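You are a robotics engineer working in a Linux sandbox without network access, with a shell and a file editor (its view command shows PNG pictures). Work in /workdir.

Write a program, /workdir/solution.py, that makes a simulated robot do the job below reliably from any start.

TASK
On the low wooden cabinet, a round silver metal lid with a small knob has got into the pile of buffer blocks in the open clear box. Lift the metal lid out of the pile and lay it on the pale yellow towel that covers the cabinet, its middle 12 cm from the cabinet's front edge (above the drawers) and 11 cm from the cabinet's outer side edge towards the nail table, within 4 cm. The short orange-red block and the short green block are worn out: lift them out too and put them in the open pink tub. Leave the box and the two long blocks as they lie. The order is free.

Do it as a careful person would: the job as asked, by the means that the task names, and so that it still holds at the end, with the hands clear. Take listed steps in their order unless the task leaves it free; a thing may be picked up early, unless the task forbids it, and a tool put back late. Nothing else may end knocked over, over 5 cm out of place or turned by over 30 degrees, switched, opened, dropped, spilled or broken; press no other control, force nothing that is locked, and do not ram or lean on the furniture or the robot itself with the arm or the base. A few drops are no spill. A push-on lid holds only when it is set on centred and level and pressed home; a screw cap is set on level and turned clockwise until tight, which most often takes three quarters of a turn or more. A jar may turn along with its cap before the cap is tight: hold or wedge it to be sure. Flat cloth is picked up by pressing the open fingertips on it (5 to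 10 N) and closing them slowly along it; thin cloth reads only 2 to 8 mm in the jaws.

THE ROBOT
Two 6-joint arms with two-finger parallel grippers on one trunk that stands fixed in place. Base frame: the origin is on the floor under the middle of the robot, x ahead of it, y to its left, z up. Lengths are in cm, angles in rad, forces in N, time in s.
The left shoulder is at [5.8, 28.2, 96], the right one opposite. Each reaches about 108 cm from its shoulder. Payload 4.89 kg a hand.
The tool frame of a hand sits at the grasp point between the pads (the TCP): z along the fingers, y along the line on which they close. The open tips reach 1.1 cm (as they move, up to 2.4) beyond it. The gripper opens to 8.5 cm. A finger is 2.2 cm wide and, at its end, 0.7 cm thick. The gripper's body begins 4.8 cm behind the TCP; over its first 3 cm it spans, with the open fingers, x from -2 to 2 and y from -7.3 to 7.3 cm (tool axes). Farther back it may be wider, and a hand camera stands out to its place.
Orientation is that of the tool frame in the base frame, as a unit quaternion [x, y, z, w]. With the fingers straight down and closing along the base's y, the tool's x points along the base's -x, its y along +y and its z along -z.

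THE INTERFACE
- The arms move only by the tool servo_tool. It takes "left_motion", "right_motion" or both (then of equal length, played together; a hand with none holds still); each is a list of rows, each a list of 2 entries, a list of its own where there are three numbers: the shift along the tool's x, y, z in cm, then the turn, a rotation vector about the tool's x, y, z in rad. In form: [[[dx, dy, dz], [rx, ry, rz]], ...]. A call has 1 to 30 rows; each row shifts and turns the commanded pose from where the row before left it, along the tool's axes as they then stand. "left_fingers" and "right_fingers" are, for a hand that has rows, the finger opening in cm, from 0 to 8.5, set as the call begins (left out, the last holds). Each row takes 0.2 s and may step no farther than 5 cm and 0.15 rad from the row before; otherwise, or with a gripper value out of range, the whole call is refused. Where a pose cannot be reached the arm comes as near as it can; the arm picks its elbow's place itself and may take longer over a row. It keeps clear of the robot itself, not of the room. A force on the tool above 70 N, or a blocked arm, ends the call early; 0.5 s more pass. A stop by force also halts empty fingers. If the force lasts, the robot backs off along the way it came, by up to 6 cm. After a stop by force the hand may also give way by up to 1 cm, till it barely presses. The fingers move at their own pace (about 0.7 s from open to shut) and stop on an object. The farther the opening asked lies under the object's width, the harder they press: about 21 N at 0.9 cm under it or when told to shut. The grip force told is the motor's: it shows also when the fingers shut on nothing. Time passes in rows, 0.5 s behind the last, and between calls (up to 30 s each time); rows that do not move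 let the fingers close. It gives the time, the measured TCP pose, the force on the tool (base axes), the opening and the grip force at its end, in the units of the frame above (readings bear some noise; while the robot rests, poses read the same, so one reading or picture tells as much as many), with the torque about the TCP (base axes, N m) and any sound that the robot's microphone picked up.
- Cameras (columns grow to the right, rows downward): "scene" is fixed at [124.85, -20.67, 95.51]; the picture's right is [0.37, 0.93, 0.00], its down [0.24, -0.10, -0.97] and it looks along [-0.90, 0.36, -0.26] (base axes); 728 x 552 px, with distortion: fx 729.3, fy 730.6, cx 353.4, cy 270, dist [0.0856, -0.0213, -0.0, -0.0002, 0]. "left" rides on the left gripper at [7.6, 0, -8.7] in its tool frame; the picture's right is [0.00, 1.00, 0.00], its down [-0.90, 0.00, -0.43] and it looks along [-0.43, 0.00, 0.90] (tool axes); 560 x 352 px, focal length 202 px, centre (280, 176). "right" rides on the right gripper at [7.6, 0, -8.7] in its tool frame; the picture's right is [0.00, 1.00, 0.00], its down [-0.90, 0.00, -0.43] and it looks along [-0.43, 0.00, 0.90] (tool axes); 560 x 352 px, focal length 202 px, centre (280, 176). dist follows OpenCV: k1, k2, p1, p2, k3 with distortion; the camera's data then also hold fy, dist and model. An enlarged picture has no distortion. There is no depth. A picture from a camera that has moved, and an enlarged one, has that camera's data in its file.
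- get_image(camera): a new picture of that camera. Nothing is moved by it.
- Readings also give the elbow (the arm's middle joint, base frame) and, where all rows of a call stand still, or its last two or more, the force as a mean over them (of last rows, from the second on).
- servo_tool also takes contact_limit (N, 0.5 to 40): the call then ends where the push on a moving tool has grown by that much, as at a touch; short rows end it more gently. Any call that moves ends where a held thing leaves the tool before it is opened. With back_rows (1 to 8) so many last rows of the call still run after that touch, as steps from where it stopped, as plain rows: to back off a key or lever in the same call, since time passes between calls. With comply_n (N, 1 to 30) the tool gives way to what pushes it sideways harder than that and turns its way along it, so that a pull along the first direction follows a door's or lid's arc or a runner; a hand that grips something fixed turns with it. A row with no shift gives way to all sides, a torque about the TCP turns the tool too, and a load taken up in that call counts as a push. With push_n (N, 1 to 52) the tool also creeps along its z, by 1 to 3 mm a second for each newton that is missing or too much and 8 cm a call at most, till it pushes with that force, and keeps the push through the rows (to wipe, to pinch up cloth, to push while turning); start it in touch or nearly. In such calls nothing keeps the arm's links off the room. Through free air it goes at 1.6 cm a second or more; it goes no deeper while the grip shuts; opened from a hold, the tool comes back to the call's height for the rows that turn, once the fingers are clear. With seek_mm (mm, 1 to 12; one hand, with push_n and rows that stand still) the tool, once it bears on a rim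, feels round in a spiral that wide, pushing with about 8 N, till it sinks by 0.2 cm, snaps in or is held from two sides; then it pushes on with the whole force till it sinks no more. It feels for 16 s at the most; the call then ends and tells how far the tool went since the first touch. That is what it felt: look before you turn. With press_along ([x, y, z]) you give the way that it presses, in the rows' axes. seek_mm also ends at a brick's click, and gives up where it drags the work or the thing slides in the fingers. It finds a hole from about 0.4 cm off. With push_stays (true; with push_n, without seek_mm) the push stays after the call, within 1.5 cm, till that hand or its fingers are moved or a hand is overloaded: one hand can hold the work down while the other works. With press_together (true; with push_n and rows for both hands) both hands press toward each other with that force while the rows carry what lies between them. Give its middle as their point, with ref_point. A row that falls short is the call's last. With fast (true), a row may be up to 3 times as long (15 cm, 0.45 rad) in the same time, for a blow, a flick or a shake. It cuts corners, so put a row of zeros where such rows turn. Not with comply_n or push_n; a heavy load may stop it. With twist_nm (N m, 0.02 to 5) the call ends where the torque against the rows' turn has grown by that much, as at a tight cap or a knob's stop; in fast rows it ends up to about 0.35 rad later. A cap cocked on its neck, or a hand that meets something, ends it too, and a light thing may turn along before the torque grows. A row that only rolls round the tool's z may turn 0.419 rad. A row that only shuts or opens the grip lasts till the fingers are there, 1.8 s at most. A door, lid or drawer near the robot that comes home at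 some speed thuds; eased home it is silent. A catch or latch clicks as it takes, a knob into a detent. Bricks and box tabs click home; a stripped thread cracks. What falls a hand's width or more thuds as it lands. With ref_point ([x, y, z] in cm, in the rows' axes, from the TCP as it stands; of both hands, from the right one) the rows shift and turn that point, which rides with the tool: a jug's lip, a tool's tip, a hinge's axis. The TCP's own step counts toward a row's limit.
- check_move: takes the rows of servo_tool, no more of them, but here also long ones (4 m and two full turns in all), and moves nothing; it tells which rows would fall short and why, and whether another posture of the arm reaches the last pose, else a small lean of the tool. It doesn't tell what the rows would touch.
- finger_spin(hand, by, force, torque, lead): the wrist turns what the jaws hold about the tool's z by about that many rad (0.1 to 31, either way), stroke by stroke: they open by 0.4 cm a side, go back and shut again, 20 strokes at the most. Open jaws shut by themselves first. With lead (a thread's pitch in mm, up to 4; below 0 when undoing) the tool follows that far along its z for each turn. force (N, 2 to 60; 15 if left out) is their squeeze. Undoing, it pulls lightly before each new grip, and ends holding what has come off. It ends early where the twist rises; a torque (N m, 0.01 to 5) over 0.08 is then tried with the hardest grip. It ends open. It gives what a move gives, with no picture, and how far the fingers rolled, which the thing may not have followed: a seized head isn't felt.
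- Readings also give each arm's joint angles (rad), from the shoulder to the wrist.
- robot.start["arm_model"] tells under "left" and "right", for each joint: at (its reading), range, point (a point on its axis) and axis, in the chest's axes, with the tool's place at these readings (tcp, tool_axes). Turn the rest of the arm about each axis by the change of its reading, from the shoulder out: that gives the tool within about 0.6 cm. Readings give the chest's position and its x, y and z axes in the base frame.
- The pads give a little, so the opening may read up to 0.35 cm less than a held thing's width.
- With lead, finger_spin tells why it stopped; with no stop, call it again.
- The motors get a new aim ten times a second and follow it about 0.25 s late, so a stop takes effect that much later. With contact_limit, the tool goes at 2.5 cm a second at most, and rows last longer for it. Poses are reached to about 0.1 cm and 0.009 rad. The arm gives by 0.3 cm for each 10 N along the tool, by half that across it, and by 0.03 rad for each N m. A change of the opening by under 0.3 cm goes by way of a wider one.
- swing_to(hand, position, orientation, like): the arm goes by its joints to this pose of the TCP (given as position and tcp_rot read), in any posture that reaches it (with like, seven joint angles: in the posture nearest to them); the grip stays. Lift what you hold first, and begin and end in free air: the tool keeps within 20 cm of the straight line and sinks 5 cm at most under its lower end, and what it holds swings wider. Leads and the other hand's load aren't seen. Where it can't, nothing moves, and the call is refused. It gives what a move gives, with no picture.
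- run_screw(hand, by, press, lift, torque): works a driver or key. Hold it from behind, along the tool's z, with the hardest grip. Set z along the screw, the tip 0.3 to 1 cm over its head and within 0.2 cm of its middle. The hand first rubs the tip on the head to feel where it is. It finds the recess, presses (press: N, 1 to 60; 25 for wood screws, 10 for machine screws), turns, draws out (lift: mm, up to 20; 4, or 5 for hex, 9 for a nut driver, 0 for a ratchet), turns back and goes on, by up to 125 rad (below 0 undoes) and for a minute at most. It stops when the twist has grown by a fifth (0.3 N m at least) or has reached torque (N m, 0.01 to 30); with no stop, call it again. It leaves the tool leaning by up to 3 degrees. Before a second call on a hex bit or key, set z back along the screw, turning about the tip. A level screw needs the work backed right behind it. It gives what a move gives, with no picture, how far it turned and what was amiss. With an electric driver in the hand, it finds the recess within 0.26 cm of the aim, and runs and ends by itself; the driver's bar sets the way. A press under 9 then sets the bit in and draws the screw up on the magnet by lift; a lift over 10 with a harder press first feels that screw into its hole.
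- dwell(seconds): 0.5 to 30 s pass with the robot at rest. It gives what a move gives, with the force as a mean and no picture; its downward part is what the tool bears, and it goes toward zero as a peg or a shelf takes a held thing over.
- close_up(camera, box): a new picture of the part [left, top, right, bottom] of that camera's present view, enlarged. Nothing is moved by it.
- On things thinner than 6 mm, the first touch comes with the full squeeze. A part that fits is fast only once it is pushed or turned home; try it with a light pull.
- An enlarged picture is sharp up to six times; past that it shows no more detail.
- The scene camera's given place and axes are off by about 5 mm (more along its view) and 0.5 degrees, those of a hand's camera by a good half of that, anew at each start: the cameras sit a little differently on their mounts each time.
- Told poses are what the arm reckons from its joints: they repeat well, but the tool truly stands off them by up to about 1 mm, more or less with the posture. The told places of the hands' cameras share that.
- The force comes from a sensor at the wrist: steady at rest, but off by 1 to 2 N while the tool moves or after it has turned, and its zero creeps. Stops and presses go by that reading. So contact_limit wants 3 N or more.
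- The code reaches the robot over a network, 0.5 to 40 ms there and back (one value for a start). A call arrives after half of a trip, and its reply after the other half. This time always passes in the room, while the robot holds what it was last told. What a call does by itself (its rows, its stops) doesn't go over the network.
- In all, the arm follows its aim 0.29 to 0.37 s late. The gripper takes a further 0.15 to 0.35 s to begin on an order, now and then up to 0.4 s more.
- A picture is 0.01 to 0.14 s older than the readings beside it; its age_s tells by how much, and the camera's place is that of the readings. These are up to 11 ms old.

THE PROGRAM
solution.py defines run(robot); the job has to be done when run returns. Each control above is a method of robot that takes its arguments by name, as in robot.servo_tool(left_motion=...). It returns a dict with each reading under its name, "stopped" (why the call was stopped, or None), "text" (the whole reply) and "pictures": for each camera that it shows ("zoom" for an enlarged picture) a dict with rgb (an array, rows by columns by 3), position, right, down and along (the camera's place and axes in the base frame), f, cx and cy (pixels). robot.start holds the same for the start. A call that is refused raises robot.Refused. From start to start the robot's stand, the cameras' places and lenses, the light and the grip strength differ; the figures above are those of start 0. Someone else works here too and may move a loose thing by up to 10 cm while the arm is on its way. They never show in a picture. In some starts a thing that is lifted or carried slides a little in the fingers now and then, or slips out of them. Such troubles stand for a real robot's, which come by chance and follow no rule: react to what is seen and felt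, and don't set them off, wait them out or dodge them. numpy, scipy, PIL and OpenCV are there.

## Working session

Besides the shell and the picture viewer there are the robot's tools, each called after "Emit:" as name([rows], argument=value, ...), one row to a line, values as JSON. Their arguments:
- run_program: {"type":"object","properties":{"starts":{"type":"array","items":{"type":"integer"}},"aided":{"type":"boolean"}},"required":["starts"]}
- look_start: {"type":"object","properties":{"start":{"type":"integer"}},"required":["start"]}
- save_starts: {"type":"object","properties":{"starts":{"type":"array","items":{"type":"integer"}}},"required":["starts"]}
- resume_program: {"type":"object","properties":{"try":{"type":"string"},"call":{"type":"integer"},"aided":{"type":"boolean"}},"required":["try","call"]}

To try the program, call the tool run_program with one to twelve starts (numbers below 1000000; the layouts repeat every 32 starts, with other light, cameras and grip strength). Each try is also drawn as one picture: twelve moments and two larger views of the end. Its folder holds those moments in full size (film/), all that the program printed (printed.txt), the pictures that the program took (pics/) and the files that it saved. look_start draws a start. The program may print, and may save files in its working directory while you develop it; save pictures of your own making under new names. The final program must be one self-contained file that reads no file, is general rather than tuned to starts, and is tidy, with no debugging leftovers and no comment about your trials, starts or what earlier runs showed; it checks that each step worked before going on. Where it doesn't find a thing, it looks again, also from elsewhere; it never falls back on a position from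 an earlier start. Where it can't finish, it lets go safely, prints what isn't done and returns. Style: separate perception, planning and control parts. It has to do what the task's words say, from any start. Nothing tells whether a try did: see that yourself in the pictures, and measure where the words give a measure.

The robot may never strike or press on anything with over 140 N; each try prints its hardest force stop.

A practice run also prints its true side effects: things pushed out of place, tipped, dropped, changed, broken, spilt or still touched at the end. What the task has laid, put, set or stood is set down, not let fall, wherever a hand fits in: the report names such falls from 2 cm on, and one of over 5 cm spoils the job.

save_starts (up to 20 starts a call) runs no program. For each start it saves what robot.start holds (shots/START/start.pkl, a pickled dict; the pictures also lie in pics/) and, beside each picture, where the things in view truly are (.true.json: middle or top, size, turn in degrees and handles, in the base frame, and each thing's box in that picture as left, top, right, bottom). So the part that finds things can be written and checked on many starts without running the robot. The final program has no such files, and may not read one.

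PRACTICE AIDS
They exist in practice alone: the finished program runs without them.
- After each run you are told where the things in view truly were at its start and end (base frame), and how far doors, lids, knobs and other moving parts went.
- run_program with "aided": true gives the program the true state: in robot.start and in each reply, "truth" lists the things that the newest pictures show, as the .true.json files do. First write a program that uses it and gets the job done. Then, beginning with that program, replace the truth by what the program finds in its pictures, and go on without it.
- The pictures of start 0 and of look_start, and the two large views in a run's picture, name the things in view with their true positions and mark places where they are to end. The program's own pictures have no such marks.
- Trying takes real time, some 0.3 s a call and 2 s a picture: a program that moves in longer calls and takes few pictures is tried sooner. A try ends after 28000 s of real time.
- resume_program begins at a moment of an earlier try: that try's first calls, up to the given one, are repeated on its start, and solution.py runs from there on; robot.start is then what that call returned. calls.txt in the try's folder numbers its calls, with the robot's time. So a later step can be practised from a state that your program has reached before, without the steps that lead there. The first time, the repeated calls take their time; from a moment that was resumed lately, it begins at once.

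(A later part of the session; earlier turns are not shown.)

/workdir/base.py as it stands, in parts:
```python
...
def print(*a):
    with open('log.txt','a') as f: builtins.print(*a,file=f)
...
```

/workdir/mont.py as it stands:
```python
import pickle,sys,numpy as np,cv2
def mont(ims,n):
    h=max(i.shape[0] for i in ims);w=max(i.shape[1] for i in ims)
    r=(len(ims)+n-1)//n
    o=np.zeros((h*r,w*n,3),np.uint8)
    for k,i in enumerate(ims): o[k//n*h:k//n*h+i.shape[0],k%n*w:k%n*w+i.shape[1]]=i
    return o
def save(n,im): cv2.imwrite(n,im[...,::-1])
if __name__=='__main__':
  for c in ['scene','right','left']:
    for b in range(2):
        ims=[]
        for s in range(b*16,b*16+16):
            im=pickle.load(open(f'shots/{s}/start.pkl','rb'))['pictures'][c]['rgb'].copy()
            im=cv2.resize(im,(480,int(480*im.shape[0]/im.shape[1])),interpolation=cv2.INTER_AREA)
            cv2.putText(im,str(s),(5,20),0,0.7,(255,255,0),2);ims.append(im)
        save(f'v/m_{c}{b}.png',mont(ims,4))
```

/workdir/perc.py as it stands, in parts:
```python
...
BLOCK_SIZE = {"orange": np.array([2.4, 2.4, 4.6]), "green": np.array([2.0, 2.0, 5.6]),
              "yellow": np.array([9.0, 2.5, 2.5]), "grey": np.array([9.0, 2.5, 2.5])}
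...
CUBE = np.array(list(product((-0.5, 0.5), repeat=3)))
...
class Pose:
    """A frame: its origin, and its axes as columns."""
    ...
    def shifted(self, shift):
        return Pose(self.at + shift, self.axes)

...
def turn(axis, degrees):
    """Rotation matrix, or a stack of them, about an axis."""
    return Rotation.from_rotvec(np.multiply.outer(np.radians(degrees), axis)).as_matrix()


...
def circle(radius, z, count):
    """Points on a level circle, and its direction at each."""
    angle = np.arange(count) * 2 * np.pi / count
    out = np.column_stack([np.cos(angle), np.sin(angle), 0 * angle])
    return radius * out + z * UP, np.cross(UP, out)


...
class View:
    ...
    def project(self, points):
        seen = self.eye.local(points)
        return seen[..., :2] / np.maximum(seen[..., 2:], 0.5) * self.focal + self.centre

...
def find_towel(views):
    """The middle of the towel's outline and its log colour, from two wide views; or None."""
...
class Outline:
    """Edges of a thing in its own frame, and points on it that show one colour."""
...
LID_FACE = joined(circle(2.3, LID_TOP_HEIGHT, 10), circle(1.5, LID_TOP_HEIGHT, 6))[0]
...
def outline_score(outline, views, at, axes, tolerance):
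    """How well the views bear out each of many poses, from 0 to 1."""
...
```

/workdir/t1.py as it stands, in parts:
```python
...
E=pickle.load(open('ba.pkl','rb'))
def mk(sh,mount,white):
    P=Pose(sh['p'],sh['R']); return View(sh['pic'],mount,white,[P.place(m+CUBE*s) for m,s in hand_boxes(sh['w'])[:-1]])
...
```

View /workdir/v/a.png

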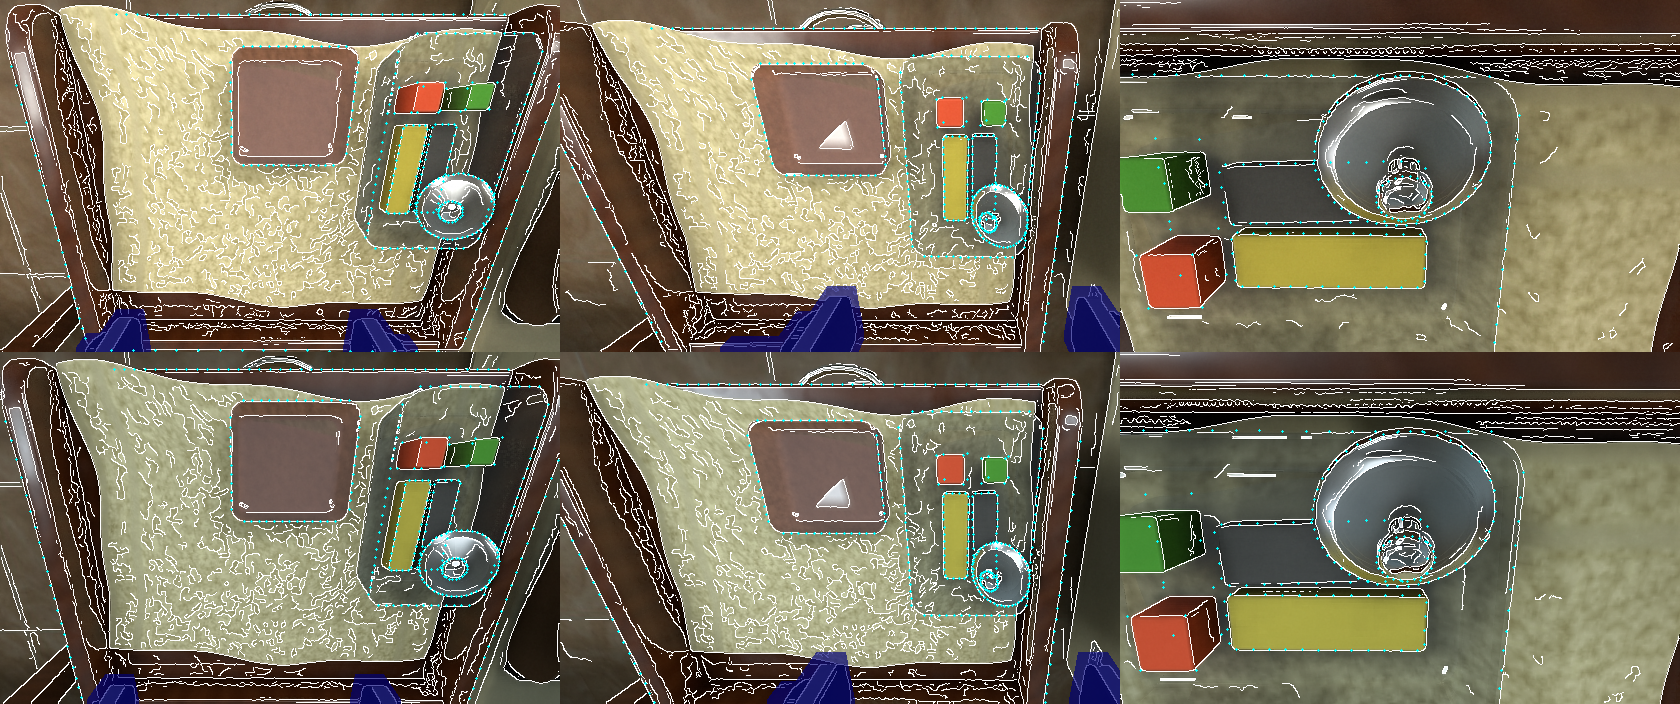

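```bash
cd /workdir; cat > t3.py <<'E'
exec(open('t1.py').read().split('ims=[]')[0])
import perc
O=[];W=[];ims=[]
for s in (4,7,8,11,13,15):
    S=pickle.load(open(f'runs/006_start{s}/shots.pkl','rb')); T=S[0]['truth']; C=lambda n:np.array(T[n]['centre'])
    mid,white=find_towel([mk(S[i],np.zeros(6),None) for i in (0,3)])
    for i in (2,4,6,8,10,12,14,16,18):
        v=mk(S[i],E[s][:6],white)
        m=np.zeros(v.rgb.shape[:2],np.uint8); cv2.fillConvexPoly(m,cv2.convexHull(v.project(C('orange buffer block')+CUBE*BLOCK_SIZE['orange']).astype(np.int32)),1)
        r,g,b=np.moveaxis(v.log_colour-white,-1,0); F=np.dstack([r-g,g-b,np.maximum(r,g)])
        O.append(F[cv2.erode(m,np.ones((7,7)))>0]); W.append(F[(cv2.dilate(m,np.ones((15,15)))==0)&(F[...,0]>0.3)])
    # lid: circles
    vs=[mk(S[i],E[s][:6],white) for i in (7,9,11,4,6,2)]
    P=Pose(C('plug'),turn([1,0,0],37)); P=P.shifted(-1.35*P.axes[:,2])
    res=[]
    for r_ in np.arange(0.8,3.6,.05):
        for h in np.arange(-0.2,3,.05):
            res.append((outline_score(Outline(*circle(r_,h,48),LID_FACE,'neutral'),vs,P.at[None],P.axes[None],.08)[0],r_,h))
    res=np.array(res)
    print(s,[res[k][res[k,0].argmax()] for k in (res[:,1]>3.15,(res[:,1]<3)&(res[:,1]>2),res[:,1]<1.3)])
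O=np.concatenate(O);W=np.concatenate(W)
for lo in np.arange(-2.2,0.2,.2):
    f=lambda X:(np.percentile(X[(X[:,2]>lo)&(X[:,2]<lo+.2)][:,0],[2,20,50,90,99,99.9]),np.median(X[(X[:,2]>lo)&(X[:,2]<lo+.2)][:,1]).round(2),((X[:,2]>lo)&(X[:,2]<lo+.2)).sum()) if ((X[:,2]>lo)&(X[:,2]<lo+.2)).any() else ()
    print(round(lo,1),'O',*f(O),'  W',*f(W))
E
python3 t3.py
```

```text
4 [array([0.61, 3.45, 0.25]), array([0.51, 2.7 , 0.55]), array([0.53, 1.  , 2.25])]
7 [array([0.52, 3.45, 0.4 ]), array([0.45, 2.65, 0.65]), array([0.52, 0.95, 2.3 ])]
8 [array([0.63, 3.4 , 0.45]), array([0.55, 2.7 , 0.7 ]), array([0.58, 0.95, 2.4 ])]
11 [array([0.7 , 3.4 , 0.45]), array([0.57, 2.7 , 0.7 ]), array([0.57, 0.95, 2.45])]
13 [array([0.46, 3.55, 0.6 ]), array([0.4, 2.8, 1.2]), array([0.42, 0.8 , 2.35])]
15 [array([0.48, 3.5 , 0.25]), array([0.42, 2.65, 0.55]), array([0.51, 0.95, 2.2 ])]
-2.2 O   W [0.32 0.57 0.79 0.9  0.99 1.05] 0.3 30963
-2.0 O   W [0.31 0.55 0.78 0.88 0.95 1.01] 0.43 65421
-1.8 O [0.85 0.94 0.99 1.05 1.09 1.1 ] 0.6 12   W [0.31 0.51 0.73 0.82 0.89 0.94] 0.49 119083
-1.6 O [0.61 0.83 0.95 1.03 1.09 1.11] 0.81 342   W [0.32 0.51 0.68 0.78 0.83 0.87] 0.51 199525
-1.4 O [0.46 0.86 0.93 0.99 1.02 1.04] 0.68 1318   W [0.32 0.44 0.57 0.73 0.78 0.82] 0.29 314750
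-1.2 O [0.31 0.78 0.91 0.95 0.99 1.01] 0.61 2525   W [0.31 0.37 0.43 0.59 0.71 0.75] 0.1 400671
-1.0 O [0.34 0.77 0.91 0.96 0.99 1.03] 0.55 5756   W [0.3  0.33 0.38 0.47 0.53 0.58] 0.02 266437
-0.8 O [0.52 0.63 0.93 0.99 1.03 1.06] 0.53 11541   W [0.3  0.31 0.34 0.41 0.47 0.52] -0.06 40940
-0.6 O [0.23 0.66 0.88 0.97 1.02 1.06] 0.21 6303   W [0.3  0.3  0.31 0.33 0.34 0.35] 0.01 26530
-0.4 O [0.3  0.87 0.89 0.92 0.94 0.96] 0.22 10349   W [0.3  0.3  0.31 0.33 0.33 0.34] 0.01 2264
-0.2 O [0.72 0.84 0.86 0.87 0.91 0.92] 0.16 30661   W
0.0 O [0.8  0.83 0.85 0.86 0.87 0.87] 0.16 27058   W
0.2 O   W
```

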